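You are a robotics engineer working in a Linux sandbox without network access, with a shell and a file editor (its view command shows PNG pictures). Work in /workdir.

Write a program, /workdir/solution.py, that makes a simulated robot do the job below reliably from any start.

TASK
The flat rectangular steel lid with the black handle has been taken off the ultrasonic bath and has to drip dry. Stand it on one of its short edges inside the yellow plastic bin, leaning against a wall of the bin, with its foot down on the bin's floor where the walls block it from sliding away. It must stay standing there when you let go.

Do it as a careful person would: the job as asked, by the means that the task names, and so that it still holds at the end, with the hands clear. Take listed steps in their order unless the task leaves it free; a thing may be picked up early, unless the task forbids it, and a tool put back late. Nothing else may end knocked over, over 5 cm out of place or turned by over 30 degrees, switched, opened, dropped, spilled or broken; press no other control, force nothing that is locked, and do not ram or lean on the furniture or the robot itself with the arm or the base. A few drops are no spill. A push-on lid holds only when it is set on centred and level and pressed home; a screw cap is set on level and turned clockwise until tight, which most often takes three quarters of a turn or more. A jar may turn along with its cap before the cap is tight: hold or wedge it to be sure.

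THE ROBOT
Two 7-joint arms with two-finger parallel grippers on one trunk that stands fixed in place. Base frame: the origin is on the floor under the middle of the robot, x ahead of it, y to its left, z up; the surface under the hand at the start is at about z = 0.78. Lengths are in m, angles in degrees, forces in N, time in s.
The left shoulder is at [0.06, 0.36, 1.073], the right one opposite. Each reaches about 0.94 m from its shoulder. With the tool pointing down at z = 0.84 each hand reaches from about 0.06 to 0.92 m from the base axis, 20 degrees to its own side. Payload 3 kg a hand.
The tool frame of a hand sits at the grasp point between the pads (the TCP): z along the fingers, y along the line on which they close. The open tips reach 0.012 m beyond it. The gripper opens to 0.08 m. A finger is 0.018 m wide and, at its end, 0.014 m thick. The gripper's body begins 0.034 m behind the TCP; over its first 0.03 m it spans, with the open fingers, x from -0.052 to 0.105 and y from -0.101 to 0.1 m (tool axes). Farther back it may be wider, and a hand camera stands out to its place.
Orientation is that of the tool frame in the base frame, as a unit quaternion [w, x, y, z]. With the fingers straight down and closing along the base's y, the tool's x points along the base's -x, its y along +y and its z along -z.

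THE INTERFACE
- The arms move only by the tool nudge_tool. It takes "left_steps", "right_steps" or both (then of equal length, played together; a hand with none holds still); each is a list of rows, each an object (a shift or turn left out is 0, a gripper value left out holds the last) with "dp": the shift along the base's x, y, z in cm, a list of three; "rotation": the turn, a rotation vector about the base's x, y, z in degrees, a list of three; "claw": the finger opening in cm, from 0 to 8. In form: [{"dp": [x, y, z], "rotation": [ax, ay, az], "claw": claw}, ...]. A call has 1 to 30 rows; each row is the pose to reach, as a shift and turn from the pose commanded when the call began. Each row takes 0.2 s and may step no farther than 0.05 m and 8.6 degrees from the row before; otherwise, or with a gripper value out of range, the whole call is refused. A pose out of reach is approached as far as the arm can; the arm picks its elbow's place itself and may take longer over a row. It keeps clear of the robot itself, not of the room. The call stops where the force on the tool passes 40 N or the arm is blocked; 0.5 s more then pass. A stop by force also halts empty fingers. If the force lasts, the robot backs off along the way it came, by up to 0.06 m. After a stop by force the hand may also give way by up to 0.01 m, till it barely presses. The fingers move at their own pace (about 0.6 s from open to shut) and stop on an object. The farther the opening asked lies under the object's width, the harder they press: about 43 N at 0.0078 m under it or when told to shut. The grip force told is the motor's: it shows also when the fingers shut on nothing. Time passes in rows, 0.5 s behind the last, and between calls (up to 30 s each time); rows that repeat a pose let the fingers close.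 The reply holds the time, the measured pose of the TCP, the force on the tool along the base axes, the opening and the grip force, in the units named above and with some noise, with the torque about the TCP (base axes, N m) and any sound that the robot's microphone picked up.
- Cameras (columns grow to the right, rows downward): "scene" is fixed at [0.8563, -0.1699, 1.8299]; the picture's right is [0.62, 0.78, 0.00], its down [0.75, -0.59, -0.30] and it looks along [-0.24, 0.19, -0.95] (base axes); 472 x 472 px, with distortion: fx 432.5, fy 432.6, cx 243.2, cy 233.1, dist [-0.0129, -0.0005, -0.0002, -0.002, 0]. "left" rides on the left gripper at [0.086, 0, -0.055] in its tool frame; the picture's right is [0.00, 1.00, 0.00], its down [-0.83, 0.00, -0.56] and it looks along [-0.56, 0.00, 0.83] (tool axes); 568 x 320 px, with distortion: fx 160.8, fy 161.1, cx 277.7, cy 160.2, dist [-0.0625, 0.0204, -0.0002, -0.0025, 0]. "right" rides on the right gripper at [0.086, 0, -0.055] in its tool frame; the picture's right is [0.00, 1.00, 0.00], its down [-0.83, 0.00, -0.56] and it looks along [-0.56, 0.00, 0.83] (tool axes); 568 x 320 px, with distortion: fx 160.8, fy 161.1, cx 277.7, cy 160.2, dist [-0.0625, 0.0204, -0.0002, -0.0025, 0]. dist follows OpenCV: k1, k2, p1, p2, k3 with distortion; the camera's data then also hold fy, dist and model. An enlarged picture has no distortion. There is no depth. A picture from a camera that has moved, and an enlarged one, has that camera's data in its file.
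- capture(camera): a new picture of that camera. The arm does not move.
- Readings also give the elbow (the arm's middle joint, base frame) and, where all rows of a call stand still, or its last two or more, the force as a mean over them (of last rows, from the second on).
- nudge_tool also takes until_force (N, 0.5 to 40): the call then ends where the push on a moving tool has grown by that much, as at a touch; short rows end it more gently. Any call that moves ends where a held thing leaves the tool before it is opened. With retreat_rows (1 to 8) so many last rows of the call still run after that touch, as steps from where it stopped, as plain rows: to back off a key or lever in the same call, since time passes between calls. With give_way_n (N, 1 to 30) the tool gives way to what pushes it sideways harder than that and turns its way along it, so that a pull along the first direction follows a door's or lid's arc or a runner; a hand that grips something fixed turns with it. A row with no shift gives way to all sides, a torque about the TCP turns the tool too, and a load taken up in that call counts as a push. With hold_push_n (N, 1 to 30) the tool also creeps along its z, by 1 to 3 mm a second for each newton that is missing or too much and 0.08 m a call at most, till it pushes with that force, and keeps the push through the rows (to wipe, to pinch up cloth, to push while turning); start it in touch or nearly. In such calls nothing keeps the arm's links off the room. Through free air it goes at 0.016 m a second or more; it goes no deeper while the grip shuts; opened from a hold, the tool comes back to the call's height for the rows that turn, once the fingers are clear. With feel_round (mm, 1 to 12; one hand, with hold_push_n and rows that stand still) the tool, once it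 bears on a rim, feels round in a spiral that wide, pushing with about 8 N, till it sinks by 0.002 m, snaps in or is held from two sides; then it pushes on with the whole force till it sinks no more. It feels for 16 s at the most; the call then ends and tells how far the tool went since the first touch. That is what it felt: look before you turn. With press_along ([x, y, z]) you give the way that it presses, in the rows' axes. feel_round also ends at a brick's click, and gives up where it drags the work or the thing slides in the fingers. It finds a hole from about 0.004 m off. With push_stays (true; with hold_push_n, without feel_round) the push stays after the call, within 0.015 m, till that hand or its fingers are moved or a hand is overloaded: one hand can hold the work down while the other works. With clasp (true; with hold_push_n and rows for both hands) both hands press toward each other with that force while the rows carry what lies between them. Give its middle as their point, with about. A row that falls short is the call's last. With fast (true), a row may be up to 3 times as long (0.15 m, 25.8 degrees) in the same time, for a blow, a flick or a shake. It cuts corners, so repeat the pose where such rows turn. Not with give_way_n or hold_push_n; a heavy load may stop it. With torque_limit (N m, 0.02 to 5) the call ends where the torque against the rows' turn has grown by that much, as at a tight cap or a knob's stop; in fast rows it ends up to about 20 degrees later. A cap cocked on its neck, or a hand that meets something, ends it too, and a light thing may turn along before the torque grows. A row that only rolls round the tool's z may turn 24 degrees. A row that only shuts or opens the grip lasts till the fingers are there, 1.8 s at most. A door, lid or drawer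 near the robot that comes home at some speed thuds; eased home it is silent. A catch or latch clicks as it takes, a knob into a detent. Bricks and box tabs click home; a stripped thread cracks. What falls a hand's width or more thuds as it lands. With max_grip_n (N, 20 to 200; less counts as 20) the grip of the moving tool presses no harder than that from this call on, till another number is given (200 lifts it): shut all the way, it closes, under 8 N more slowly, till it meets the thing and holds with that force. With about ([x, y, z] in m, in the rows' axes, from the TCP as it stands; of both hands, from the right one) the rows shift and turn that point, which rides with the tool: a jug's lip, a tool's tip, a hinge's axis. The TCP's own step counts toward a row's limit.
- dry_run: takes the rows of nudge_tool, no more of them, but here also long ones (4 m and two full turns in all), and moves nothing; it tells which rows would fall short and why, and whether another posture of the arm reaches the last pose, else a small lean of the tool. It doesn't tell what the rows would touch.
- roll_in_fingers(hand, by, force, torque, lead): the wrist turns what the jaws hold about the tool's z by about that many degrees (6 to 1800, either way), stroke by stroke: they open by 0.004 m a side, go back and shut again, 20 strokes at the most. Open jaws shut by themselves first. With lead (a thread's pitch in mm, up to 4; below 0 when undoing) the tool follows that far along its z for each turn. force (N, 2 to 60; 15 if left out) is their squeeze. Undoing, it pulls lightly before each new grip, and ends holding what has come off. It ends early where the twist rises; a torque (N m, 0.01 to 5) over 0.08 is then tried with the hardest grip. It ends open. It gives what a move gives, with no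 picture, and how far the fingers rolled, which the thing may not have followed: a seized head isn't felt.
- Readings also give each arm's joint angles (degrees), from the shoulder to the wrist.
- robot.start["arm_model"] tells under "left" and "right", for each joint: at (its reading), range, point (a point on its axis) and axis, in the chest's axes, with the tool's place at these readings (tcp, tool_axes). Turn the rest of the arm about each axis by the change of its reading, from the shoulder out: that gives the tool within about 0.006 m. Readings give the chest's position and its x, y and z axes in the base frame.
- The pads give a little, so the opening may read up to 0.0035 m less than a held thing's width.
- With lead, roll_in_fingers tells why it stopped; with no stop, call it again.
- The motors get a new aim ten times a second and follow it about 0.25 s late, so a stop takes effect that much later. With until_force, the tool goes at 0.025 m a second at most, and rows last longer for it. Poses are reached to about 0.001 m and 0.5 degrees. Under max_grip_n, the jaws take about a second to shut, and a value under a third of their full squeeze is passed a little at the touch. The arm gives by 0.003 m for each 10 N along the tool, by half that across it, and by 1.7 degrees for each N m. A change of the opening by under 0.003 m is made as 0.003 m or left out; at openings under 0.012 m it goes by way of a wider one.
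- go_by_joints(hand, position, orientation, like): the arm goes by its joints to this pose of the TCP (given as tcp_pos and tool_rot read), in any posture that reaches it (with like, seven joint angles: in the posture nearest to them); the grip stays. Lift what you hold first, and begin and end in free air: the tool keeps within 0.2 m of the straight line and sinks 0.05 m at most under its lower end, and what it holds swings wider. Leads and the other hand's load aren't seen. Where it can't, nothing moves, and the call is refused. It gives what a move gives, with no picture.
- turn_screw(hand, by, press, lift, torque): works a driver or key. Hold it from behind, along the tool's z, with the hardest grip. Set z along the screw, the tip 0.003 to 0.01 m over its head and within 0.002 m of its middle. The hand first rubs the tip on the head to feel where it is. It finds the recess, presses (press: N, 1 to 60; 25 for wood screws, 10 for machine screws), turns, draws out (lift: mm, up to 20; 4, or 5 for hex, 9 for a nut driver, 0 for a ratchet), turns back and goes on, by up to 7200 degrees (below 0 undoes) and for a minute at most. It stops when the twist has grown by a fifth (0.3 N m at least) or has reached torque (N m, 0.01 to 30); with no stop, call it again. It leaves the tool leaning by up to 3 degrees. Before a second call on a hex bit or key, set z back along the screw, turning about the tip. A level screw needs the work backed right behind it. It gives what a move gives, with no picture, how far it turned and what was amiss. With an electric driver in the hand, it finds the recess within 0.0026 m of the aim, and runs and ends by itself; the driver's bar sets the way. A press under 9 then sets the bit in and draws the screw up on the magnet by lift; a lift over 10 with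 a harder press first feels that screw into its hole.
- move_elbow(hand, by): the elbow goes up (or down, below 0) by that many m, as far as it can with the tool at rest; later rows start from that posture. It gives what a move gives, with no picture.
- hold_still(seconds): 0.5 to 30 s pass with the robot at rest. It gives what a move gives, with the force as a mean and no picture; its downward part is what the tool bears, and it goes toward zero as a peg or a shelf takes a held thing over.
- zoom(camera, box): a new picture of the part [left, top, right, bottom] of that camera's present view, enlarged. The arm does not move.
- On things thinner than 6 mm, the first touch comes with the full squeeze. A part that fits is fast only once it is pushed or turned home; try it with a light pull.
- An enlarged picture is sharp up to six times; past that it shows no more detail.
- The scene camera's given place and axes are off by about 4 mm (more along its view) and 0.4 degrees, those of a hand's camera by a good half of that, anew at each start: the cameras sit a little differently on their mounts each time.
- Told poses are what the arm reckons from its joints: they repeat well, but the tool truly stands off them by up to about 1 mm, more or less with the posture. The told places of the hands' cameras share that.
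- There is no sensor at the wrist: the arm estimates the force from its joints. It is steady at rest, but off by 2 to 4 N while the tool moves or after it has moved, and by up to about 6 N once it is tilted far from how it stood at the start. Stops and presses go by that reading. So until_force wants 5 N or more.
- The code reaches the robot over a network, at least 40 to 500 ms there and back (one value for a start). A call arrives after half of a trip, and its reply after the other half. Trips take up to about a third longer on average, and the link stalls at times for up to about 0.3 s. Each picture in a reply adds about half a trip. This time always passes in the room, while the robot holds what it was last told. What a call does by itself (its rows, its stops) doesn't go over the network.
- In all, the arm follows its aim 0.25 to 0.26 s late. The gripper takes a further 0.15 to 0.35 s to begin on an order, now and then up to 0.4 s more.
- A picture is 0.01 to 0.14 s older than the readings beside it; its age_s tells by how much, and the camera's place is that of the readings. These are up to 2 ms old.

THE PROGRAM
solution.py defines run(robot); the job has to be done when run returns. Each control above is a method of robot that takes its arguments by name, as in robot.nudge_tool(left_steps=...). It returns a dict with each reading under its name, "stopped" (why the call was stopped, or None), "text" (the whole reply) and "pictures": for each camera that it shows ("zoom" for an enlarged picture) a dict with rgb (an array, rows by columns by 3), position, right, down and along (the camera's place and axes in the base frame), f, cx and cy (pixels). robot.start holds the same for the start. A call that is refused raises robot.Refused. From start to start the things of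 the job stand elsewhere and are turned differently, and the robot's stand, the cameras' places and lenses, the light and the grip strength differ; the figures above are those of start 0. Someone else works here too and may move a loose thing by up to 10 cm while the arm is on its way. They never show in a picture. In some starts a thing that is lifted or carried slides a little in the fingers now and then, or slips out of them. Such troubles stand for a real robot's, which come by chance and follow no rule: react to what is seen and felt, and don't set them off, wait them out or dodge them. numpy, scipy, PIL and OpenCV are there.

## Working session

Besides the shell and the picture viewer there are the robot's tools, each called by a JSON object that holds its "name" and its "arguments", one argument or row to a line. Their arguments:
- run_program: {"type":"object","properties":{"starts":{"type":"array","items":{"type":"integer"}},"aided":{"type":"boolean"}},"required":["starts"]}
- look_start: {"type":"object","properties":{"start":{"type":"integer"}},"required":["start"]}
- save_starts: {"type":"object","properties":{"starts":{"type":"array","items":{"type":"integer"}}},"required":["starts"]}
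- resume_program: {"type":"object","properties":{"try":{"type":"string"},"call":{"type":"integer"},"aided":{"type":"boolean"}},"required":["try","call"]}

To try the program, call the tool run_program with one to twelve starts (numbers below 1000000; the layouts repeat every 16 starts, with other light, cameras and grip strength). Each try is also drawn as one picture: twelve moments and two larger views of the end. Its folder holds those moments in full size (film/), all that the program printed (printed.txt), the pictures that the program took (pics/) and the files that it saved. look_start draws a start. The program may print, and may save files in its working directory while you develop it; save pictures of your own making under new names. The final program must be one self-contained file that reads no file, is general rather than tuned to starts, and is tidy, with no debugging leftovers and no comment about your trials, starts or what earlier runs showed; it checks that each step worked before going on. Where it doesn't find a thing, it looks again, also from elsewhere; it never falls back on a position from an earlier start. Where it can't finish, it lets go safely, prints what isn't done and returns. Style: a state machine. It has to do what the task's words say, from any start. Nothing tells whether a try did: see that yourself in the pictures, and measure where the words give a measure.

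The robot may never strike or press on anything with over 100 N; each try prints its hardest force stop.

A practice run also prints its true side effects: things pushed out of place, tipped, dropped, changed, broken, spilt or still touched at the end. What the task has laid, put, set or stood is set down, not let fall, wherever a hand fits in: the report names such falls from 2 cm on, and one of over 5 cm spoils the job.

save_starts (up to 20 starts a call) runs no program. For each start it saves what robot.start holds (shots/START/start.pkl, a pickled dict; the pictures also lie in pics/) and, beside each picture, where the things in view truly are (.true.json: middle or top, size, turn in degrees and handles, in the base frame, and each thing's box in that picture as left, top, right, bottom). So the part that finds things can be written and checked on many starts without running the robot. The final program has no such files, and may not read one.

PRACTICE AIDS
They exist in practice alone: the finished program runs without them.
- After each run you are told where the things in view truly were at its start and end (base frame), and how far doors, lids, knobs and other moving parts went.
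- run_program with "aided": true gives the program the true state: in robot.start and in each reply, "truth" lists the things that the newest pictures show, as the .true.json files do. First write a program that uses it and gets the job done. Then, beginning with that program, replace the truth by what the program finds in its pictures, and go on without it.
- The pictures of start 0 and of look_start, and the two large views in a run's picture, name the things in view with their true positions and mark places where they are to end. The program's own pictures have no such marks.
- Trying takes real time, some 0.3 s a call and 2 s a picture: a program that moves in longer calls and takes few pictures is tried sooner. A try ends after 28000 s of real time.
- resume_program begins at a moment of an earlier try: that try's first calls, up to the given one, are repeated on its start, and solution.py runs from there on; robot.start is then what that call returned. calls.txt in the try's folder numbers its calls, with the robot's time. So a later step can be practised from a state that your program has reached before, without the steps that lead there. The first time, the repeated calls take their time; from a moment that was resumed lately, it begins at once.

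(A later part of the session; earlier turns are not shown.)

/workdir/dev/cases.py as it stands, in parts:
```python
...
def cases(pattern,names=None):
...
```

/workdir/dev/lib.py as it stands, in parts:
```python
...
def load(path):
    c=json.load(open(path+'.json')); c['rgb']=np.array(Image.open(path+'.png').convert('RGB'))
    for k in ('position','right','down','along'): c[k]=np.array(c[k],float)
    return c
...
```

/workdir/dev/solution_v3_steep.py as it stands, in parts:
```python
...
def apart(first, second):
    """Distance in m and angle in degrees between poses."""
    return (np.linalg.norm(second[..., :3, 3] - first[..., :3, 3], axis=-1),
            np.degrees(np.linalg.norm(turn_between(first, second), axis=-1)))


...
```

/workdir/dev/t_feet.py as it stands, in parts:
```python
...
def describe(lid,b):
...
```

{"name": "resume_program", "arguments": {
  "try": "041_start2071",
  "call": 49,
  "aided": true
}}

```text
start 2071: the program ran to its end; ended at 124 s after 38 calls; force stops 0; side effects: none; picture: runs/049_start2071/film.png
truly, at the start (base frame, m): bath lid middle [0.874, 0.094, 0.796], turned 10.0 degrees; parts bin middle [0.802, -0.139, 0.842], turned 92.0 degrees; valve spring middle [0.684, -0.38, 0.805], turned -90.0 degrees; engine valve middle [0.742, -0.38, 0.835], turned -90.0 degrees; valve spring middle [0.684, -0.422, 0.805], turned -50.0 degrees
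truly, at the end (base frame, m): bath lid middle [0.854, -0.133, 0.915], turned 41.0 degrees; parts bin middle [0.817, -0.126, 0.842], turned 85.0 degrees; valve spring middle [0.684, -0.38, 0.805], turned -90.0 degrees; valve spring middle [0.684, -0.422, 0.805], turned -50.0 degrees; engine valve middle [0.742, -0.38, 0.835], turned -90.0 degrees; valve spring middle [0.684, -0.464, 0.805], turned -10.0 degrees
truly, parts that move: air pressure selector turns from -45 (shut) to 45 (open) degrees: 45 at the start, 45 to 45 on the way, 45 at the end; blow-off hood turns from 0 (shut) to 105 (open) degrees: -0 at the start, -0 to -0 on the way, -0 at the end; tester probe slides from 0 (shut) to 110 (open) mm: 0 at the start, 0 to 0 on the way, 0 at the end; measure button slides from 0 (shut) to 4 (open) mm: -0 at the start, -0 to -0 on the way, -0 at the end; blow-off stop button slides from 0 (shut) to 4 (open) mm: -0 at the start, -0 to -0 on the way, -0 at the end; blow-off start button slides from 0 (shut) to 4 (open) mm: -0 at the start, -0 to -0 on the way, -0 at the end
Done: the lid leans in the bin, 13 degrees from upright.
```

{"name": "resume_program", "arguments": {
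  "try": "042_start2077",
  "call": 48,
  "aided": true
}}

```text
start 2077: the program ran to its end; ended at 129 s after 38 calls; force stops 0; side effects: none; picture: runs/050_start2077/film.png
truly, at the start (base frame, m): bath lid middle [0.791, 0.061, 0.796], turned -4.0 degrees; parts bin middle [0.833, -0.168, 0.842], turned 76.0 degrees
truly, at the end (base frame, m): bath lid middle [0.888, -0.175, 0.916], turned 26.0 degrees; parts bin middle [0.848, -0.16, 0.842], turned 72.0 degrees; valve spring middle [0.744, -0.38, 0.805], turned -90.0 degrees
truly, parts that move: air pressure selector turns from -45 (shut) to 45 (open) degrees: 45 at the start, 45 to 45 on the way, 45 at the end; air valve lever turns from 0 (shut) to 90 (open) degrees: 0 at the start, 0 to 0 on the way, 0 at the end; tester probe slides from 0 (shut) to 110 (open) mm: 0 at the start, 0 to 0 on the way, 0 at the end; blow-off hood turns from 0 (shut) to 105 (open) degrees: -0 at the start, -0 to -0 on the way, -0 at the end; blow-off stop button slides from 0 (shut) to 4 (open) mm: -0 at the start, -0 to -0 on the way, -0 at the end; blow-off start button slides from 0 (shut) to 4 (open) mm: -0 at the start, -0 to -0 on the way, -0 at the end
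Done: the lid leans in the bin, 10 degrees from upright.
```

```bash
cd /workdir; cat >> dev/t_feet.py <<'E'
    if len(sys.argv)>2:
        for c in C:
            if c['name']!='fit_bin' and c['T']: 
                l,b=c['T']['bath lid'],c['T']['parts bin']; print('  true',c['n'],l['centre'],l['yaw'],l['tilt'],l['foot_top_z'],'bin',b['centre'][:2],b['yaw'])
E
python3 dev/t_feet.py '049_*' 1; python3 dev/t_feet.py '050_*' 1; grep -h "nudge_tool\|STATE" runs/050_*/out.txt | cut -c1-150
```

```text
/workdir/runs/049_start2071
6 held corner +1-1 skew 31.7 slope 82.8 sidegap 25.1 z 15.7 endgap 26.9 z 18.5 endx -42.3 rimgap 18.1 rimy 76.5 [ 803. -140.] 91.7
9 held corner +1-1 skew 31.8 slope 82.7 sidegap 25.1 z 16.0 endgap 27.2 z 18.9 endx -42.5 rimgap 18.0 rimy 76.1 [ 803. -140.] 91.8
13 held corner +1-1 skew 43.7 slope 78.8 sidegap 15.0 z 11.3 endgap 2.3 z 11.6 endx -60.0 rimgap -5.1 rimy 94.1 [ 809. -129.] 87.1
18 held corner +1-1 skew 44.9 slope 80.9 sidegap 14.0 z 1.5 endgap 2.9 z -0.0 endx -61.5 rimgap -5.5 rimy 95.7 [ 818. -126.] 84.3
27 stan corner +1-1 skew 42.9 slope 77.1 sidegap 14.7 z -3.4 endgap 1.0 z 1.6 endx -57.9 rimgap -5.1 rimy 89.1 [ 818. -126.] 84.3
35 stan corner +1-1 skew 44.4 slope 77.2 sidegap 6.4 z -1.5 endgap -0.5 z -0.5 endx -53.0 rimgap -1.9 rimy 92.0 [ 814. -130.] 84.7
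  true 6 [0.814, -0.134, 0.933] 63.0 81 [0.8, 1.066] bin [0.802, -0.139] 92.0
  true 9 [0.814, -0.134, 0.933] 63.0 81 [0.8, 1.066] bin [0.802, -0.139] 92.0
  true 13 [0.85, -0.136, 0.928] 52.0 78 [0.793, 1.062] bin [0.809, -0.129] 87.0
  true 18 [0.863, -0.133, 0.918] 50.0 80 [0.784, 1.053] bin [0.817, -0.126] 85.0
  true 27 [0.854, -0.133, 0.915] 41.0 77 [0.784, 1.046] bin [0.817, -0.126] 85.0
  true 35 [0.854, -0.133, 0.915] 41.0 77 [0.784, 1.046] bin [0.817, -0.126] 85.0
/workdir/runs/050_start2077
6 held corner +1-1 skew 33.3 slope 83.3 sidegap 30.5 z 15.1 endgap 22.5 z 28.1 endx -51.5 rimgap 14.0 rimy 76.9 [ 834. -169.] 76.5
9 held corner +1-1 skew 33.2 slope 83.3 sidegap 31.1 z 14.8 endgap 22.4 z 28.5 endx -51.8 rimgap 14.0 rimy 76.8 [ 834. -169.] 76.4
13 held corner +1-1 skew 45.2 slope 78.1 sidegap 6.7 z 13.2 endgap 4.7 z 9.8 endx -54.8 rimgap -2.6 rimy 91.7 [ 843. -163.] 73.5
18 held corner +1-1 skew 46.5 slope 79.7 sidegap 4.0 z 1.0 endgap 7.0 z -1.6 endx -54.8 rimgap -1.1 rimy 89.6 [ 848. -162.] 72.5
27 stan corner +1-1 skew 46.4 slope 80.2 sidegap 7.3 z -0.1 endgap 6.4 z -0.2 endx -57.9 rimgap -1.9 rimy 89.9 [ 848. -162.] 72.5
35 stan corner +1-1 skew 46.6 slope 79.9 sidegap 6.7 z 1.8 endgap -0.6 z 3.6 endx -57.8 rimgap -0.8 rimy 95.9 [ 846. -160.] 72.2
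  true 6 [0.845, -0.167, 0.933] 17.0 82 [0.796, 1.07] bin [0.833, -0.168] 76.0
  true 9 [0.845, -0.167, 0.933] 17.0 82 [0.796, 1.07] bin [0.833, -0.168] 76.0
  true 13 [0.88, -0.177, 0.925] 32.0 78 [0.792, 1.058] bin [0.842, -0.161] 73.0
  true 18 [0.888, -0.175, 0.916] 25.0 80 [0.784, 1.047] bin [0.848, -0.16] 72.0
  true 27 [0.888, -0.175, 0.916] 26.0 80 [0.784, 1.047] bin [0.848, -0.16] 72.0
  true 35 [0.888, -0.175, 0.916] 26.0 80 [0.784, 1.047] bin [0.848, -0.16] 72.0
STATE seat
  #10 nudge_tool t=94.5 right n=12 p=[0.8537, -0.2019, 1.0294] F=[-1.3, 2.1, 0.1] w=0.006 g=36.7 q=[-10, 51, 42, 63, -54, 66, -81]   
  #14 nudge_tool t=98.2 right n=4 p=[0.8631, -0.1952, 1.0328] F=[0.1, -0.1, -1.7] w=0.006 g=36.8 q=[-4, 55, 40, 53, -54, 72, -82]   
STATE set_down
  #15 nudge_tool t=101.9 right n=17 p=[0.8628, -0.1955, 1.0209] F=[-0.3, 0.9, 1.4] w=0.006 g=36.9 q=[-5, 55, 40, 54, -54, 71, -81]   stopped in row 14
STATE loosen
  #19 nudge_tool t=105.4 right n=2 p=[0.8632, -0.1953, 1.021] F=[0.5, 0.5, 1.1] w=0.0096 g=0.1 q=[-5, 55, 40, 54, -54, 71, -81]   
  #20 nudge_tool t=107.0 right n=2 p=[0.8632, -0.1953, 1.021] F=[0.5, 0.4, 1.1] w=0.0138 g=0.1 q=[-5, 55, 40, 54, -54, 71, -81]   
  #21 nudge_tool t=108.5 right n=2 p=[0.8632, -0.1953, 1.021] F=[0.5, 0.5, 1.0] w=0.0187 g=0.1 q=[-5, 55, 40, 54, -54, 71, -81]   
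  #22 nudge_tool t=110.1 right n=2 p=[0.8632, -0.1953, 1.021] F=[0.5, 0.4, 1.0] w=0.0278 g=0.0 q=[-5, 55, 40, 54, -54, 71, -81]   
  #23 nudge_tool t=111.8 right n=2 p=[0.8632, -0.1953, 1.021] F=[0.5, 0.4, 1.0] w=0.0546 g=0.0 q=[-5, 55, 40, 54, -54, 71, -81]   
STATE release
  #29 nudge_tool t=119.8 right n=6 p=[0.8419, -0.1784, 1.0849] F=[0.7, 0.9, 0.9] w=0.0546 g=0.1 q=[-4, 50, 41, 55, -52, 76, -81]   
  #30 nudge_tool t=121.2 right n=3 p=[0.842, -0.1783, 1.1294] F=[1.0, 1.6, -0.7] w=0.0546 g=0.0 q=[0, 50, 40, 46, -51, 82, -85]   
STATE check
```

```bash
cd /workdir; cat src/*.py dev/harness.py > solution.py
```

```text
(no output)
```

{"name": "run_program", "arguments": {
  "starts": [2084,2085,2086,2087,2088,2089,2090,2091,2092,2093,2094,2095]
}}

```text
start 2084: the program ran to its end; ended at 114 s after 78 calls; force stops 0; side effects: none; picture: runs/051_start2084/film.png
truly, at the start (base frame, m): bath lid middle [0.742, 0.259, 0.796], turned -96.0 degrees; parts bin middle [0.808, -0.105, 0.842], turned -111.0 degrees; valve spring middle [0.722, -0.282, 0.805], turned -90.0 degrees; valve spring middle [0.722, -0.324, 0.805], turned -50.0 degrees; engine valve middle [0.78, -0.282, 0.835], turned -90.0 degrees; engine valve middle [0.78, -0.324, 0.835], turned -90.0 degrees; valve spring middle [0.722, -0.366, 0.805], turned -10.0 degrees; engine valve middle [0.78, -0.366, 0.835], turned -90.0 degrees
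truly, at the end (base frame, m): bath lid middle [0.855, -0.124, 0.915], turned -159.0 degrees; parts bin middle [0.821, -0.105, 0.842], turned -115.0 degrees; valve spring middle [0.722, -0.282, 0.805], turned -90.0 degrees; valve spring middle [0.722, -0.324, 0.805], turned -50.0 degrees; valve spring middle [0.722, -0.366, 0.805], turned -10.0 degrees; valve spring middle [0.722, -0.408, 0.805], turned 30.0 degrees
truly, parts that move: tester probe slides from 0 (shut) to 110 (open) mm: 0 at the start, 0 to 0 on the way, 0 at the end; air valve lever turns from 0 (shut) to 90 (open) degrees: 0 at the start, 0 to 0 on the way, 0 at the end; measure button slides from 0 (shut) to 4 (open) mm: -0 at the start, -0 to -0 on the way, -0 at the end; blow-off hood turns from 0 (shut) to 105 (open) degrees: -0 at the start, -0 to -0 on the way, -0 at the end; air pressure selector turns from -45 (shut) to 45 (open) degrees: 45 at the start, 45 to 45 on the way, 45 at the end; blow-off stop button slides from 0 (shut) to 4 (open) mm: -0 at the start, -0 to -0 on the way, -0 at the end; blow-off start button slides from 0 (shut) to 4 (open) mm: -0 at the start, -0 to -0 on the way, -0 at the end
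Done: the lid leans in the bin, 12 degrees from upright.

start 2085: the program ran to its end; ended at 110 s after 93 calls; force stops 0; side effects: none; picture: runs/051_start2085/film.png
truly, at the start (base frame, m): bath lid middle [0.766, 0.263, 0.796], turned -26.0 degrees; parts bin middle [0.865, -0.022, 0.842], turned 106.0 degrees; tester probe middle [1.027, 0.28, 1.089], slid to 0.0 (shut 0.0, open 0.11); lab beaker middle [0.78, 0.47, 0.827], turned -90.0 degrees; valve spring middle [0.722, -0.279, 0.805], turned -90.0 degrees
truly, at the end (base frame, m): bath lid middle [0.912, -0.01, 0.915], turned -122.0 degrees; parts bin middle [0.874, -0.015, 0.842], turned 103.0 degrees; valve spring middle [0.722, -0.279, 0.805], turned -90.0 degrees; valve spring middle [0.722, -0.321, 0.805], turned -50.0 degrees; valve spring middle [0.722, -0.363, 0.805], turned -10.0 degrees; valve spring middle [0.722, -0.405, 0.805], turned 30.0 degrees
truly, parts that move: tester probe slides from 0 (shut) to 110 (open) mm: 0 at the start, 0 to 0 on the way, 0 at the end; rinse water lever turns from 0 (shut) to 80 (open) degrees: 0 at the start, 0 to 0 on the way, 0 at the end; air valve lever turns from 0 (shut) to 90 (open) degrees: 0 at the start, 0 to 0 on the way, 0 at the end; measure button slides from 0 (shut) to 4 (open) mm: -0 at the start, -0 to -0 on the way, -0 at the end; blow-off hood turns from 0 (shut) to 105 (open) degrees: -0 at the start, -0 to -0 on the way, -0 at the end; air pressure selector turns from -45 (shut) to 45 (open) degrees: 45 at the start, 45 to 45 on the way, 45 at the end
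Setback in grasp: the lid is no longer where it lay | Done: the lid leans in the bin, 12 degrees from upright.

start 2086: the program ran to its end; ended at 126 s after 101 calls; force stops 0; side effects: none; picture: runs/051_start2086/film.png
truly, at the start (base frame, m): bath lid middle [0.707, 0.297, 0.796], turned -3.0 degrees; parts bin middle [0.732, 0.05, 0.842], turned 107.0 degrees; valve spring middle [0.672, -0.227, 0.805], turned -90.0 degrees; valve spring middle [0.672, -0.269, 0.805], turned -50.0 degrees
truly, at the end (base frame, m): bath lid middle [0.782, 0.063, 0.916], turned 59.0 degrees; parts bin middle [0.74, 0.054, 0.842], turned 105.0 degrees; valve spring middle [0.672, -0.269, 0.805], turned -50.0 degrees; valve spring middle [0.672, -0.311, 0.805], turned -10.0 degrees; valve spring middle [0.672, -0.227, 0.805], turned -90.0 degrees; valve spring middle [0.672, -0.353, 0.805], turned 30.0 degrees; engine valve middle [0.73, -0.269, 0.835], turned -90.0 degrees; engine valve middle [0.73, -0.311, 0.835], turned -90.0 degrees; engine valve middle [0.73, -0.227, 0.835], turned -90.0 degrees; engine valve middle [0.73, -0.353, 0.835], turned -90.0 degrees; long steel tray middle [0.7, -0.327, 0.791], turned -90.0 degrees
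truly, parts that move: measure button slides from 0 (shut) to 4 (open) mm: -0 at the start, -0 to -0 on the way, -0 at the end; tester probe slides from 0 (shut) to 110 (open) mm: 0 at the start, 0 to 0 on the way, 0 at the end; air valve lever turns from 0 (shut) to 90 (open) degrees: 0 at the start, 0 to 0 on the way, 0 at the end; rinse water lever turns from 0 (shut) to 80 (open) degrees: 0 at the start, 0 to 0 on the way, 0 at the end; blow-off hood turns from 0 (shut) to 105 (open) degrees: -0 at the start, -0 to -0 on the way, -0 at the end; air pressure selector turns from -45 (shut) to 45 (open) degrees: 45 at the start, 45 to 45 on the way, 45 at the end
Setback in lift: the left hand did not arrive: stopped in row 9 (left hand): the held thin | Done: the lid leans in the bin, 11 degrees from upright.

start 2087: the program ran to its end; ended at 110 s after 78 calls; force stops 0; side effects: none; picture: runs/051_start2087/film.png
truly, at the start (base frame, m): bath lid middle [0.874, 0.094, 0.796], turned 10.0 degrees; parts bin middle [0.802, -0.139, 0.842], turned 92.0 degrees; valve spring middle [0.684, -0.38, 0.805], turned -90.0 degrees; valve spring middle [0.684, -0.422, 0.805], turned -50.0 degrees; engine valve middle [0.742, -0.38, 0.835], turned -90.0 degrees; engine valve middle [0.742, -0.422, 0.835], turned -90.0 degrees; valve spring middle [0.684, -0.464, 0.805], turned -10.0 degrees; engine valve middle [0.742, -0.464, 0.835], turned -90.0 degrees; valve spring middle [0.684, -0.506, 0.805], turned 30.0 degrees; long steel tray middle [0.712, -0.48, 0.791], turned -90.0 degrees; engine valve middle [0.742, -0.506, 0.835], turned -90.0 degrees
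truly, at the end (base frame, m): bath lid middle [0.857, -0.131, 0.916], turned 40.0 degrees; parts bin middle [0.813, -0.128, 0.842], turned 87.0 degrees; valve spring middle [0.684, -0.38, 0.805], turned -90.0 degrees; valve spring middle [0.684, -0.422, 0.805], turned -50.0 degrees; engine valve middle [0.742, -0.38, 0.835], turned -90.0 degrees; valve spring middle [0.684, -0.464, 0.805], turned -10.0 degrees
truly, parts that move: measure button slides from 0 (shut) to 4 (open) mm: -0 at the start, -0 to -0 on the way, -0 at the end; air valve lever turns from 0 (shut) to 90 (open) degrees: 0 at the start, 0 to 0 on the way, 0 at the end; air pressure selector turns from -45 (shut) to 45 (open) degrees: 45 at the start, 45 to 45 on the way, 45 at the end; tester probe slides from 0 (shut) to 110 (open) mm: 0 at the start, 0 to 0 on the way, 0 at the end; blow-off hood turns from 0 (shut) to 105 (open) degrees: -0 at the start, -0 to -0 on the way, -0 at the end; blow-off stop button slides from 0 (shut) to 4 (open) mm: -0 at the start, -0 to -0 on the way, -0 at the end; blow-off start button slides from 0 (shut) to 4 (open) mm: -0 at the start, -0 to -0 on the way, -0 at the end
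Done: the lid leans in the bin, 10 degrees from upright.

start 2088: the program ran to its end; ended at 153 s after 101 calls; force stops 0; side effects: none; picture: runs/051_start2088/film.png
truly, at the start (base frame, m): bath lid middle [0.723, 0.248, 0.796], turned -68.0 degrees; parts bin middle [0.825, -0.113, 0.842], turned -10.0 degrees; valve spring middle [0.722, -0.286, 0.805], turned -90.0 degrees; engine valve middle [0.78, -0.286, 0.835], turned -90.0 degrees; valve spring middle [0.722, -0.328, 0.805], turned -50.0 degrees; engine valve middle [0.78, -0.328, 0.835], turned -90.0 degrees; valve spring middle [0.722, -0.37, 0.805], turned -10.0 degrees; engine valve middle [0.78, -0.37, 0.835], turned -90.0 degrees; valve spring middle [0.722, -0.412, 0.805], turned 30.0 degrees; engine valve middle [0.78, -0.412, 0.835], turned -90.0 degrees; long steel tray middle [0.75, -0.386, 0.791], turned -90.0 degrees
truly, at the end (base frame, m): bath lid middle [0.816, -0.163, 0.915], turned 122.0 degrees; parts bin middle [0.827, -0.124, 0.842], turned -12.0 degrees; valve spring middle [0.722, -0.286, 0.805], turned -90.0 degrees; valve spring middle [0.722, -0.328, 0.805], turned -50.0 degrees; valve spring middle [0.722, -0.37, 0.805], turned -10.0 degrees; valve spring middle [0.722, -0.412, 0.805], turned 30.0 degrees
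truly, parts that move: measure button slides from 0 (shut) to 4 (open) mm: -0 at the start, -0 to -0 on the way, -0 at the end; tester probe slides from 0 (shut) to 110 (open) mm: 0 at the start, 0 to 0 on the way, 0 at the end; air valve lever turns from 0 (shut) to 90 (open) degrees: 0 at the start, 0 to 0 on the way, 0 at the end; blow-off hood turns from 0 (shut) to 105 (open) degrees: -0 at the start, -0 to -0 on the way, -0 at the end; air pressure selector turns from -45 (shut) to 45 (open) degrees: 45 at the start, 45 to 45 on the way, 45 at the end; blow-off stop button slides from 0 (shut) to 4 (open) mm: -0 at the start, -0 to -0 on the way, -0 at the end
Setback in lift: the left hand did not arrive: stopped in row 5 (left hand): the held thin | Done: the lid leans in the bin, 11 degrees from upright.

start 2089: the program ran to its end; ended at 103 s after 78 calls; force stops 0; side effects: none; picture: runs/051_start2089/film.png
truly, at the start (base frame, m): bath lid middle [0.677, 0.088, 0.796], turned -4.0 degrees; parts bin middle [0.755, -0.162, 0.842], turned 170.0 degrees; valve spring middle [0.672, -0.349, 0.805], turned -90.0 degrees; engine valve middle [0.73, -0.349, 0.835], turned -90.0 degrees; valve spring middle [0.672, -0.391, 0.805], turned -50.0 degrees; engine valve middle [0.73, -0.391, 0.835], turned -90.0 degrees; valve spring middle [0.672, -0.433, 0.805], turned -10.0 degrees; engine valve middle [0.73, -0.433, 0.835], turned -90.0 degrees; valve spring middle [0.672, -0.475, 0.805], turned 30.0 degrees; engine valve middle [0.73, -0.475, 0.835], turned -90.0 degrees; long steel tray middle [0.7, -0.449, 0.791], turned -90.0 degrees
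truly, at the end (base frame, m): bath lid middle [0.755, -0.103, 0.916], turned -145.0 degrees; parts bin middle [0.753, -0.144, 0.842], turned 171.0 degrees; valve spring middle [0.672, -0.349, 0.805], turned -90.0 degrees; valve spring middle [0.672, -0.391, 0.805], turned -50.0 degrees; valve spring middle [0.672, -0.433, 0.805], turned -10.0 degrees; engine valve middle [0.73, -0.349, 0.835], turned -90.0 degrees; engine valve middle [0.73, -0.391, 0.835], turned -90.0 degrees; valve spring middle [0.672, -0.475, 0.805], turned 30.0 degrees; engine valve middle [0.73, -0.433, 0.835], turned -90.0 degrees
truly, parts that move: measure button slides from 0 (shut) to 4 (open) mm: -0 at the start, -0 to -0 on the way, -0 at the end; air pressure selector turns from -45 (shut) to 45 (open) degrees: 45 at the start, 45 to 45 on the way, 45 at the end; air valve lever turns from 0 (shut) to 90 (open) degrees: 0 at the start, 0 to 0 on the way, 0 at the end; tester probe slides from 0 (shut) to 110 (open) mm: 0 at the start, 0 to 0 on the way, 0 at the end; blow-off hood turns from 0 (shut) to 105 (open) degrees: -0 at the start, -0 to -0 on the way, -0 at the end; blow-off stop button slides from 0 (shut) to 4 (open) mm: -0 at the start, -0 to -0 on the way, -0 at the end; blow-off start button slides from 0 (shut) to 4 (open) mm: -0 at the start, -0 to -0 on the way, -0 at the end
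Done: the lid leans in the bin, 10 degrees from upright.

start 2090: the program ran to its end; ended at 133 s after 93 calls; force stops 0; side effects: none; picture: runs/051_start2090/film.png
truly, at the start (base frame, m): bath lid middle [0.881, 0.151, 0.796], turned -53.0 degrees; parts bin middle [0.775, -0.167, 0.842], turned 175.0 degrees; valve spring middle [0.772, -0.391, 0.805], turned -90.0 degrees; valve spring middle [0.772, -0.433, 0.805], turned -50.0 degrees; engine valve middle [0.83, -0.391, 0.835], turned -90.0 degrees; valve spring middle [0.772, -0.475, 0.805], turned -10.0 degrees; engine valve middle [0.83, -0.433, 0.835], turned -90.0 degrees; valve spring middle [0.772, -0.517, 0.805], turned 30.0 degrees; engine valve middle [0.83, -0.475, 0.835], turned -90.0 degrees; long steel tray middle [0.8, -0.491, 0.791], turned -90.0 degrees; engine valve middle [0.83, -0.517, 0.835], turned -90.0 degrees
truly, at the end (base frame, m): bath lid middle [0.775, -0.114, 0.916], turned -138.0 degrees; parts bin middle [0.774, -0.156, 0.842], turned 176.0 degrees
truly, parts that move: air valve lever turns from 0 (shut) to 90 (open) degrees: 0 at the start, 0 to 0 on the way, 0 at the end; tester probe slides from 0 (shut) to 110 (open) mm: 0 at the start, 0 to 0 on the way, 0 at the end; air pressure selector turns from -45 (shut) to 45 (open) degrees: 45 at the start, 45 to 45 on the way, 45 at the end; blow-off hood turns from 0 (shut) to 105 (open) degrees: -0 at the start, -0 to -0 on the way, -0 at the end; blow-off stop button slides from 0 (shut) to 4 (open) mm: -0 at the start, -0 to -0 on the way, -0 at the end
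Setback in grasp: the lid is no longer where it lay | Done: the lid leans in the bin, 11 degrees from upright.

start 2091: the program ran to its end; ended at 111 s after 98 calls; force stops 0; side effects: none; picture: runs/051_start2091/film.png
truly, at the start (base frame, m): bath lid middle [0.803, 0.274, 0.796], turned -60.0 degrees; parts bin middle [0.924, -0.033, 0.842], turned -132.0 degrees
truly, at the end (base frame, m): bath lid middle [0.88, -0.001, 0.915], turned -86.0 degrees; parts bin middle [0.912, -0.025, 0.842], turned -131.0 degrees
truly, parts that move: measure button slides from 0 (shut) to 4 (open) mm: -0 at the start, -0 to -0 on the way, -0 at the end; tester probe slides from 0 (shut) to 110 (open) mm: 0 at the start, 0 to 0 on the way, 0 at the end; air valve lever turns from 0 (shut) to 90 (open) degrees: 0 at the start, 0 to 0 on the way, 0 at the end; rinse water lever turns from 0 (shut) to 80 (open) degrees: 0 at the start, 0 to 0 on the way, 0 at the end; blow-off hood turns from 0 (shut) to 105 (open) degrees: -0 at the start, -0 to -0 on the way, -0 at the end; air pressure selector turns from -45 (shut) to 45 (open) degrees: 45 at the start, 45 to 45 on the way, 45 at the end
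Setback in grasp: the lid is no longer where it lay | Done: the lid leans in the bin, 11 degrees from upright.

start 2092: the program ran to its end; ended at 210 s after 124 calls; force stops 0; side effects: none; picture: runs/051_start2092/film.png
truly, at the start (base frame, m): bath lid middle [0.739, 0.288, 0.796], turned 3.0 degrees; parts bin middle [0.759, 0.036, 0.842], turned 128.0 degrees; valve spring middle [0.722, -0.306, 0.805], turned -90.0 degrees; valve spring middle [0.722, -0.348, 0.805], turned -50.0 degrees; engine valve middle [0.78, -0.306, 0.835], turned -90.0 degrees; valve spring middle [0.722, -0.39, 0.805], turned -10.0 degrees
truly, at the end (base frame, m): bath lid middle [0.803, 0.065, 0.915], turned 78.0 degrees; parts bin middle [0.769, 0.047, 0.842], turned 123.0 degrees; valve spring middle [0.722, -0.306, 0.805], turned -90.0 degrees; valve spring middle [0.722, -0.348, 0.805], turned -50.0 degrees; valve spring middle [0.722, -0.39, 0.805], turned -10.0 degrees; valve spring middle [0.722, -0.432, 0.805], turned 30.0 degrees
truly, parts that move: measure button slides from 0 (shut) to 4 (open) mm: -0 at the start, -0 to -0 on the way, -0 at the end; tester probe slides from 0 (shut) to 110 (open) mm: 0 at the start, 0 to 0 on the way, 0 at the end; rinse water lever turns from 0 (shut) to 80 (open) degrees: 0 at the start, 0 to 0 on the way, 0 at the end; air valve lever turns from 0 (shut) to 90 (open) degrees: 0 at the start, 0 to 0 on the way, 0 at the end; air pressure selector turns from -45 (shut) to 45 (open) degrees: 45 at the start, 45 to 45 on the way, 45 at the end
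Setback in lift: the left hand did not arrive: stopped in row 6 (left hand): the held thin | Setback in lift: the left hand did not arrive: stopped in row 8 (left hand): the held thin | Done: the lid leans in the bin, 13 degrees from upright.

start 2093: the program ran to its end; ended at 124 s after 101 calls; force stops 0; side effects: none; picture: runs/051_start2093/film.png
truly, at the start (base frame, m): bath lid middle [0.791, 0.061, 0.796], turned -4.0 degrees; parts bin middle [0.833, -0.168, 0.842], turned 76.0 degrees; valve spring middle [0.744, -0.38, 0.805], turned -90.0 degrees; valve spring middle [0.744, -0.422, 0.805], turned -50.0 degrees; engine valve middle [0.802, -0.38, 0.835], turned -90.0 degrees; valve spring middle [0.744, -0.464, 0.805], turned -10.0 degrees; engine valve middle [0.802, -0.422, 0.835], turned -90.0 degrees
truly, at the end (base frame, m): bath lid middle [0.88, -0.181, 0.915], turned 30.0 degrees; parts bin middle [0.842, -0.168, 0.842], turned 76.0 degrees; valve spring middle [0.744, -0.38, 0.805], turned -90.0 degrees
truly, parts that move: air pressure selector turns from -45 (shut) to 45 (open) degrees: 45 at the start, 45 to 45 on the way, 45 at the end; air valve lever turns from 0 (shut) to 90 (open) degrees: 0 at the start, 0 to 0 on the way, 0 at the end; tester probe slides from 0 (shut) to 110 (open) mm: 0 at the start, 0 to 0 on the way, 0 at the end; measure button slides from 0 (shut) to 4 (open) mm: -0 at the start, -0 to -0 on the way, -0 at the end; blow-off hood turns from 0 (shut) to 105 (open) degrees: -0 at the start, -0 to -0 on the way, -0 at the end; blow-off stop button slides from 0 (shut) to 4 (open) mm: -0 at the start, -0 to -0 on the way, -0 at the end; blow-off start button slides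 from 0 (shut) to 4 (open) mm: -0 at the start, -0 to -0 on the way, -0 at the end
Setback in lift: the left hand did not arrive: stopped in row 8 (left hand): the held thin | Done: the lid leans in the bin, 12 degrees from upright.

start 2094: the program ran to its end; ended at 137 s after 98 calls; force stops 0; side effects: none; picture: runs/051_start2094/film.png
truly, at the start (base frame, m): bath lid middle [0.724, 0.26, 0.796], turned -125.0 degrees; parts bin middle [0.812, -0.071, 0.842], turned 143.0 degrees; lab beaker middle [0.78, 0.52, 0.827], turned -90.0 degrees; valve spring middle [0.722, -0.309, 0.805], turned -90.0 degrees; valve spring middle [0.722, -0.351, 0.805], turned -50.0 degrees
truly, at the end (base frame, m): bath lid middle [0.847, -0.036, 0.915], turned -85.0 degrees; parts bin middle [0.819, -0.065, 0.842], turned 140.0 degrees; valve spring middle [0.722, -0.309, 0.805], turned -90.0 degrees; valve spring middle [0.722, -0.351, 0.805], turned -50.0 degrees; valve spring middle [0.722, -0.393, 0.805], turned -10.0 degrees
truly, parts that move: tester probe slides from 0 (shut) to 110 (open) mm: 0 at the start, 0 to 0 on the way, 0 at the end; air valve lever turns from 0 (shut) to 90 (open) degrees: 0 at the start, 0 to 0 on the way, 0 at the end; measure button slides from 0 (shut) to 4 (open) mm: -0 at the start, -0 to -0 on the way, -0 at the end; blow-off hood turns from 0 (shut) to 105 (open) degrees: -0 at the start, -0 to -0 on the way, -0 at the end; air pressure selector turns from -45 (shut) to 45 (open) degrees: 45 at the start, 45 to 45 on the way, 45 at the end; blow-off stop button slides from 0 (shut) to 4 (open) mm: -0 at the start, -0 to -0 on the way, -0 at the end
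Setback in grasp: the lid is no longer where it lay | Done: the lid leans in the bin, 12 degrees from upright.

start 2095: the program ran to its end; ended at 103 s after 93 calls; force stops 0; side effects: none; picture: runs/051_start2095/film.png
truly, at the start (base frame, m): bath lid middle [0.801, 0.275, 0.796], turned 31.0 degrees; parts bin middle [0.881, -0.017, 0.842], turned -81.0 degrees; valve spring middle [0.772, -0.229, 0.805], turned -90.0 degrees; valve spring middle [0.772, -0.271, 0.805], turned -50.0 degrees; engine valve middle [0.83, -0.229, 0.835], turned -90.0 degrees; valve spring middle [0.772, -0.313, 0.805], turned -10.0 degrees; engine valve middle [0.83, -0.271, 0.835], turned -90.0 degrees
truly, at the end (base frame, m): bath lid middle [0.933, -0.011, 0.915], turned -33.0 degrees; parts bin middle [0.897, -0.023, 0.842], turned -78.0 degrees
truly, parts that move: measure button slides from 0 (shut) to 4 (open) mm: -0 at the start, -0 to -0 on the way, -0 at the end; tester probe slides from 0 (shut) to 110 (open) mm: 0 at the start, 0 to 0 on the way, 0 at the end; air valve lever turns from 0 (shut) to 90 (open) degrees: 0 at the start, 0 to 0 on the way, 0 at the end; air pressure selector turns from -45 (shut) to 45 (open) degrees: 45 at the start, 45 to 45 on the way, 45 at the end; blow-off hood turns from 0 (shut) to 105 (open) degrees: -0 at the start, -0 to -0 on the way, -0 at the end
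Setback in grasp: the lid is no longer where it lay | Done: the lid leans in the bin, 13 degrees from upright.
```

```bash
cd /workdir; cat > dev/t_feet3.py <<'E'
import sys,re; sys.path.insert(0,'dev')
from t_feet import *
for d in sorted(sum([glob.glob('/workdir/runs/'+a) for a in sys.argv[1:]],[])):
    C=pickle.load(open(d+'/cases.pkl','rb'))
    rows=[];b=None;b0=None
    for i,c in enumerate(C):
        if c['name'] in('fit_held_lid','fit_standing_lid'):
            nb=[k for k in C[i+1:i+2] if k['name']=='fit_bin' and k['n']==c['n']]
            if nb: b=nb[0]['pose']; b0=b if b0 is None else b0
            if b is not None and c['pose'][2,3]<.935:
                m=re.search(r'corner (\S+) skew (\S+) slope (\S+) sidegap (\S+) z (\S+) endgap (\S+) z (\S+)',describe(c['pose'],b))
                if float(m[2])>36: rows.append(f"{c['name'][4]} {m[2]}/{m[3]} g{float(m[4]):.0f},{float(m[6]):.0f} r{float(m[5])-float(m[7]):.0f}")
    if b is not None: print(d[24:],m[1],' | '.join(rows),'bin %.0fmm %.0f'%(1000*apart(b0,b)[0],apart(b0,b)[1]))
E
python3 dev/t_feet3.py '051_*'
```

```text
084 -1+1 h 46.3/79.0 g8,4 r-0 | h 45.2/78.2 g7,3 r-1 | s 44.8/78.0 g7,3 r-1 | s 44.5/77.9 g7,3 r-0 bin 12mm 4
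085 +1-1 h 47.0/79.1 g8,4 r-1 | h 44.5/77.8 g7,5 r0 | s 43.9/77.4 g10,1 r-1 | s 44.4/77.5 g6,5 r-0 bin 10mm 3
086 +1-1 h 47.2/78.6 g5,4 r0 | h 45.7/78.5 g6,4 r0 | s 45.0/79.0 g7,4 r2 | s 46.1/79.2 g5,5 r2 bin 9mm 2
087 +1-1 h 43.6/78.6 g11,3 r4 | h 46.5/81.2 g14,1 r-3 | s 46.2/80.0 g13,1 r-4 | s 47.0/80.4 g5,4 r1 bin 13mm 5
088 +1-1 h 46.5/78.8 g7,4 r1 | h 45.9/78.9 g7,6 r0 | s 46.2/78.4 g6,7 r0 | s 45.0/79.1 g8,6 r-1 bin 12mm 2
089 -1-1 h 47.5/76.9 g-11,15 r3 | h 49.0/81.6 g18,3 r-22 | s 44.2/78.6 g7,9 r4 | s 43.8/79.6 g6,9 r3 bin 16mm 0
090 -1-1 h 47.5/78.8 g4,4 r-1 | h 46.5/78.3 g3,4 r-1 | s 46.6/78.7 g2,8 r1 | s 46.1/79.0 g2,5 r0 bin 9mm 1
091 -1-1 h 47.8/78.6 g4,9 r-2 | h 45.3/78.5 g5,10 r1 | s 45.2/78.5 g5,10 r2 | s 45.2/78.8 g5,8 r2 bin 18mm 1
092 +1-1 h 45.9/79.6 g9,5 r-1 | h 44.3/78.5 g7,5 r-1 | s 43.8/77.6 g6,6 r0 | s 44.5/77.0 g6,2 r0 bin 8mm 5
093 +1-1 h 47.8/78.9 g5,5 r0 | h 47.1/78.1 g3,7 r0 | s 46.1/78.3 g4,7 r2 | s 46.0/78.1 g5,4 r0 bin 7mm 0
094 +1-1 h 46.9/79.1 g3,4 r-1 | h 45.1/78.1 g2,4 r-1 | s 44.8/78.1 g3,4 r-0 | s 45.7/78.1 g7,5 r-0 bin 8mm 1
095 +1+1 h 45.9/79.0 g10,6 r0 | h 44.9/78.6 g11,6 r-1 | s 44.4/77.9 g10,4 r-2 | s 44.1/76.7 g5,1 r-1 bin 16mm 4
```

```bash
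cd /workdir; sed -n '/STATE carry/,$p' runs/051_start2089/out.txt | cut -c1-170; grep PLAN runs/051_start2089/out.txt; python3 dev/t_feet.py 051_start2089; sed -n 1,60p dev/cases.py; cat dev/draw.py
```

```text
STATE carry
    #39 fit_bin slr 0.80 0.80/0.81 [0.754, -0.164, 0.78] hd 171 sl 0.0  
    #39 fit_bin slr 0.62 0.49/0.79 [0.754, -0.164, 0.78] hd -9 sl -0.0  
  #40 nudge_tool t=61.0 right n=23 p=[0.7332, -0.1646, 1.1711] F=[-0.9, 0.0, -3.6] w=0.0059 g=21.2 q=[34, 21, -19, 79, -4, 71, 85]   
  #41 go_by_joints t=63.2 left n=0 p=[0.3875, -0.0298, 1.1302] F=[0.8, 1.5, 0.5] w=0.0325 g=0.2 q=[-9, -42, 60, 142, 32, 33, 10] like [1, 1, -1, 0, -2, -1, 2] ey=0.260 
STATE lower
    #44 fit_held_lid slr 0.77 0.85/0.70 [0.748, -0.163, 1.062] hd -152 sl 82.2 slid [-6.2  0.1 -1.1] [0.6 0.7 0.3] 
    #44 fit_bin slr 0.85 0.84/0.86 [0.753, -0.161, 0.78] hd 171 sl 0.0  
    #44 fit_bin slr 0.71 0.60/0.84 [0.752, -0.166, 0.78] hd -10 sl -0.0  
  #45 nudge_tool t=65.3 right n=2 p=[0.7304, -0.156, 1.1676] F=[-0.3, -0.8, -3.3] w=0.0059 g=20.6 q=[35, 21, -19, 80, -5, 70, 86]   
    #48 fit_held_lid slr 0.81 0.85/0.78 [0.747, -0.156, 1.059] hd -157 sl 82.1 slid [-0.9  0.1  0.5] [-0.   0.  -0.1] 
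    #48 fit_bin slr 0.83 0.79/0.88 [0.753, -0.161, 0.78] hd 171 sl 0.0  
    #48 fit_bin slr 0.70 0.56/0.88 [0.752, -0.166, 0.78] hd -10 sl -0.0  
  #49 nudge_tool t=72.2 right n=10 p=[0.7297, -0.1541, 1.0371] F=[-0.6, 0.3, -1.0] w=0.0059 g=20.7 q=[37, 25, -20, 94, -4, 53, 88]   
STATE seat
    #52 fit_held_lid slr 0.72 0.82/0.64 [0.748, -0.161, 0.931] hd 171 sl 81.2 slid [ 1.7 -0.3 -2.3] [ 0.6 -5.   0.4] 
    #52 fit_bin slr 0.82 0.84/0.79 [0.753, -0.16, 0.78] hd 171 sl 0.0  
    #52 fit_bin slr 0.70 0.62/0.80 [0.752, -0.167, 0.78] hd -10 sl -0.0  
  #53 nudge_tool t=76.5 right n=13 p=[0.7302, -0.1302, 1.0271] F=[-0.3, -0.4, -1.8] w=0.0059 g=21.0 q=[32, 24, -14, 98, 3, 45, 69]   
    #56 fit_held_lid slr 0.78 0.75/0.81 [0.754, -0.122, 0.928] hd -146 sl 76.8 slid [-1.6  0.4 -5.2] [-1.7 -1.  -0.6] 
    #56 fit_bin slr 0.83 0.85/0.81 [0.75, -0.143, 0.78] hd 171 sl 0.0  
    #56 fit_bin slr 0.67 0.59/0.77 [0.748, -0.151, 0.78] hd -8 sl -0.0  
  #57 nudge_tool t=79.0 right n=4 p=[0.7387, -0.1275, 1.0259] F=[-5.1, 0.1, 2.1] w=0.0059 g=21.4 q=[31, 26, -14, 94, 4, 48, 69]   
STATE set_down
  #58 nudge_tool t=81.1 right n=17 p=[0.7382, -0.127, 1.0256] F=[-1.9, -0.4, -0.9] w=0.0059 g=20.5 q=[31, 26, -14, 94, 4, 48, 69]   stopped in row 7 (right hand): the for
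    #61 fit_held_lid slr 0.73 0.71/0.75 [0.748, -0.111, 0.912] hd -99 sl 78.8 slid [ 0.1 -0.  12.4] [ 3.   7.6 -0.3] 
    #61 fit_bin slr 0.80 0.84/0.77 [0.751, -0.143, 0.78] hd 171 sl 0.0  
    #61 fit_bin slr 0.68 0.60/0.78 [0.749, -0.151, 0.78] hd -9 sl -0.0  
STATE loosen
  #62 nudge_tool t=83.4 right n=2 p=[0.7396, -0.1279, 1.025] F=[-1.0, 0.1, -0.3] w=0.0098 g=0.0 q=[31, 26, -14, 93, 4, 48, 68]   
  #63 nudge_tool t=84.6 right n=2 p=[0.7396, -0.1278, 1.0251] F=[-1.0, 0.1, -0.1] w=0.014 g=0.0 q=[31, 26, -14, 93, 4, 48, 68]   
  #64 nudge_tool t=85.9 right n=2 p=[0.7396, -0.1278, 1.0251] F=[-1.0, 0.1, -0.2] w=0.0189 g=0.5 q=[31, 26, -14, 93, 4, 48, 68]   
  #65 nudge_tool t=87.3 right n=2 p=[0.7396, -0.1278, 1.0251] F=[-0.9, 0.3, -0.2] w=0.028 g=0.1 q=[31, 26, -14, 93, 4, 48, 68]   
  #66 nudge_tool t=88.8 right n=2 p=[0.7396, -0.1278, 1.0251] F=[-0.9, 0.2, -0.2] w=0.0549 g=0.1 q=[31, 26, -14, 93, 4, 48, 68]   
  #67 hold_still t=90.4   
    #70 fit_standing_lid slr 0.66 0.59/0.58/0.85 [0.742, -0.112, 0.914] hd -151 sl 78.5  
STATE release
  #71 go_by_joints t=94.0 left n=0 p=[0.5027, 0.3477, 1.189] F=[1.2, 0.3, -2.7] w=0.0325 g=0.0 q=[-27, -23, 24, 123, 9, 79, -5] like [-1, 0, 1, 0, 0, 0, 0] ey=0.306 
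  #72 nudge_tool t=95.9 right n=6 p=[0.724, -0.13, 1.0931] F=[-0.8, -0.6, -2.1] w=0.0549 g=0.1 q=[32, 20, -14, 92, 3, 56, 70]   
  #73 nudge_tool t=97.1 right n=3 p=[0.7235, -0.1301, 1.1303] F=[0.7, -0.1, -1.4] w=0.0549 g=0.1 q=[32, 19, -14, 88, 2, 60, 70]   
  #74 go_by_joints t=99.3 right n=0 p=[0.4978, -0.2794, 1.1629] F=[0.4, 0.2, -0.6] w=0.0549 g=0.1 q=[6, -20, 4, 126, 1, 75, 9] like [0, 0, 0, 0, 0, 0, 0]  
STATE check
  #75 hold_still t=102.0   
    #78 fit_standing_lid slr 0.81 0.83/0.79/0.80 [0.745, -0.114, 0.914] hd -151 sl 79.5  
    #78 fit_bin slr 0.91 0.91/0.91 [0.751, -0.145, 0.78] hd 171 sl 0.0  
Done: the lid leans in the bin, 10 degrees from upright.
  PLAN left cost 1.61 gripz [0.0, 0.0, -1.0] meet [0.65, 0.15, 0.99] yaw -60 pinch [0.112, 0.0] dir [-0.98, 0.21] edge 0.568 cpu 11.3
/workdir/runs/051_start2089
52 held corner -1-1 skew 31.6 slope 82.5 sidegap 14.6 z 27.8 endgap 43.7 z 14.4 endx -31.5 rimgap 22.4 rimy 68.2 [ 753. -160.] 170.6
56 held corner -1-1 skew 47.5 slope 76.9 sidegap -11.1 z 21.0 endgap 15.3 z 17.6 endx -41.6 rimgap 10.9 rimy 79.7 [ 750. -143.] 171.3
61 held corner -1-1 skew 49.0 slope 81.6 sidegap 17.5 z -7.5 endgap 3.3 z 14.1 endx -72.3 rimgap -1.4 rimy 86.7 [ 751. -143.] 171.0
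70 stan corner -1-1 skew 44.2 slope 78.6 sidegap 7.2 z 6.5 endgap 8.7 z 2.8 endx -53.4 rimgap -1.9 rimy 88.0 [ 751. -143.] 171.0
78 stan corner -1-1 skew 43.8 slope 79.6 sidegap 6.5 z 5.9 endgap 9.0 z 2.6 endx -51.8 rimgap 1.3 rimy 89.1 [ 751. -145.] 171.2
import sys; sys.path.insert(0,'/workdir/dev')
from draw import *
def cases(pattern,names=None):
    for d in sorted(glob.glob('/workdir/runs/'+pattern)):
        if not os.path.exists(d+'/cases.pkl'): continue
        L=pickle.load(open(d+'/log.pkl','rb'))
        for c in pickle.load(open(d+'/cases.pkl','rb')):
            if names and c['name'] not in names: continue
            c['run']=d.split('/')[-1]; c['pics']=[next(iter(L[i][2]['pictures'].values())) if i else L[0][2]['pictures'][cam] for cam,i,_,_ in c['views']]
            c['zoom']=any(L[i][0]=='zoom' for _,i,_,_ in c['views'])
            c['V']=lambda c=c:[View(cam,p,b,Mount(*m)) for (cam,i,b,m),p in zip(c['views'],c['pics'])]
            yield c
def show(c,pose=None):
    t=[]
    for v,p in zip(c['V'](),c['pics']):
        P=c['pose'] if pose is None else pose
        E=bin_edges(v,P,c['args'][1] if len(c['args'])>1 else None) if c['name']=='fit_bin' else lid_edges(v,P,c['args'][-1])
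        t.append(overlay(p,v,[(E,(255,0,0))],k=1.2,label=f"{c['run']} #{c['n']}"))
    return t
if __name__=='__main__':
    t=[]
    for a in sys.argv[1:]:
        r,n,name=a.split(':')
        c=[c for c in cases('*'+r) if c['n']==int(n) and name in c['name']][-1]; s=show(c); t+=s+[s[0]*0]*(3-len(s))
    sheet(t,3)
import sys,time; sys.path.insert(0,'/workdir/dev')
from t_vis import *
def overlay(pic,v,items,k=2,label=''):
    im=cv2.resize(np.ascontiguousarray(pic['rgb']),None,fx=k,fy=k,interpolation=cv2.INTER_CUBIC)
    for edges,col in items:
        for e in edges:
            for p in v.project(e.points): cv2.circle(im,tuple(int(round(((c+.5)*k-.5)*16)) for c in p),20,col,-1,cv2.LINE_AA,4)
    cv2.putText(im,label,(4,16),0,.5,(255,255,0),1)
    return im
def sheet(tiles,n,name='z'):
    h=max(t.shape[0] for t in tiles); w=max(t.shape[1] for t in tiles)
    tiles=[np.pad(t,((0,h-t.shape[0]),(0,w-t.shape[1]),(0,0))) for t in tiles]
    while len(tiles)%n: tiles.append(tiles[0]*0)
    Image.fromarray(np.vstack([np.hstack(tiles[k:k+n]) for k in range(0,len(tiles),n)])).save(f'/workdir/pics/{name}.png')
if __name__=='__main__':
  tiles=[]
  for a in sys.argv[1:]:
    n,tag,cam=a.split(':'); d=glob.glob(f'runs/01*_start{n}')[0]
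    s=start(int(n)%16); arms={h:Arm(s,h) for h in HANDS}
    for e in pickle.load(open(glob.glob(d+'/**/log.pkl',recursive=True)[0],'rb')):
        if (e['tag'],e['cam'])!=(tag,cam): continue
        T=e['T']; L=T['bath lid']; Bn=T['parts bin']
        b=shift(*Bn['centre'][:2],0.78)@turn(Z,Bn['yaw'])
        v=View(e['pic'],balls_of(arms,e['joints'])); flat=e['belief'] is None
        lid=shift(*L['centre'][:2],0.783)@turn(Z,L['yaw']) if flat else e['belief']
        l=fit_lid([v],lid,ON_BENCH if flat else ANYWHERE,b)
        tiles.append(overlay(e['pic'],v,[(lid_edges(v,lid,b)+bin_edges(v,b,lid),(0,255,0)),(lid_edges(v,l.pose,b),(255,0,0))],label=a,k=1.5))
  sheet(tiles,2)
```

```bash
cd /workdir; python3 dev/cases.py 051_start2089:48:held 051_start2089:52:held 051_start2089:56:held 051_start2089:61:held; python3 -c "
from PIL import Image
im=Image.open('pics/z.png'); print(im.size); im.resize((im.width*3//4,im.height*3//4)).save('pics/z.png')"
```

```text
(2046, 2264)
```

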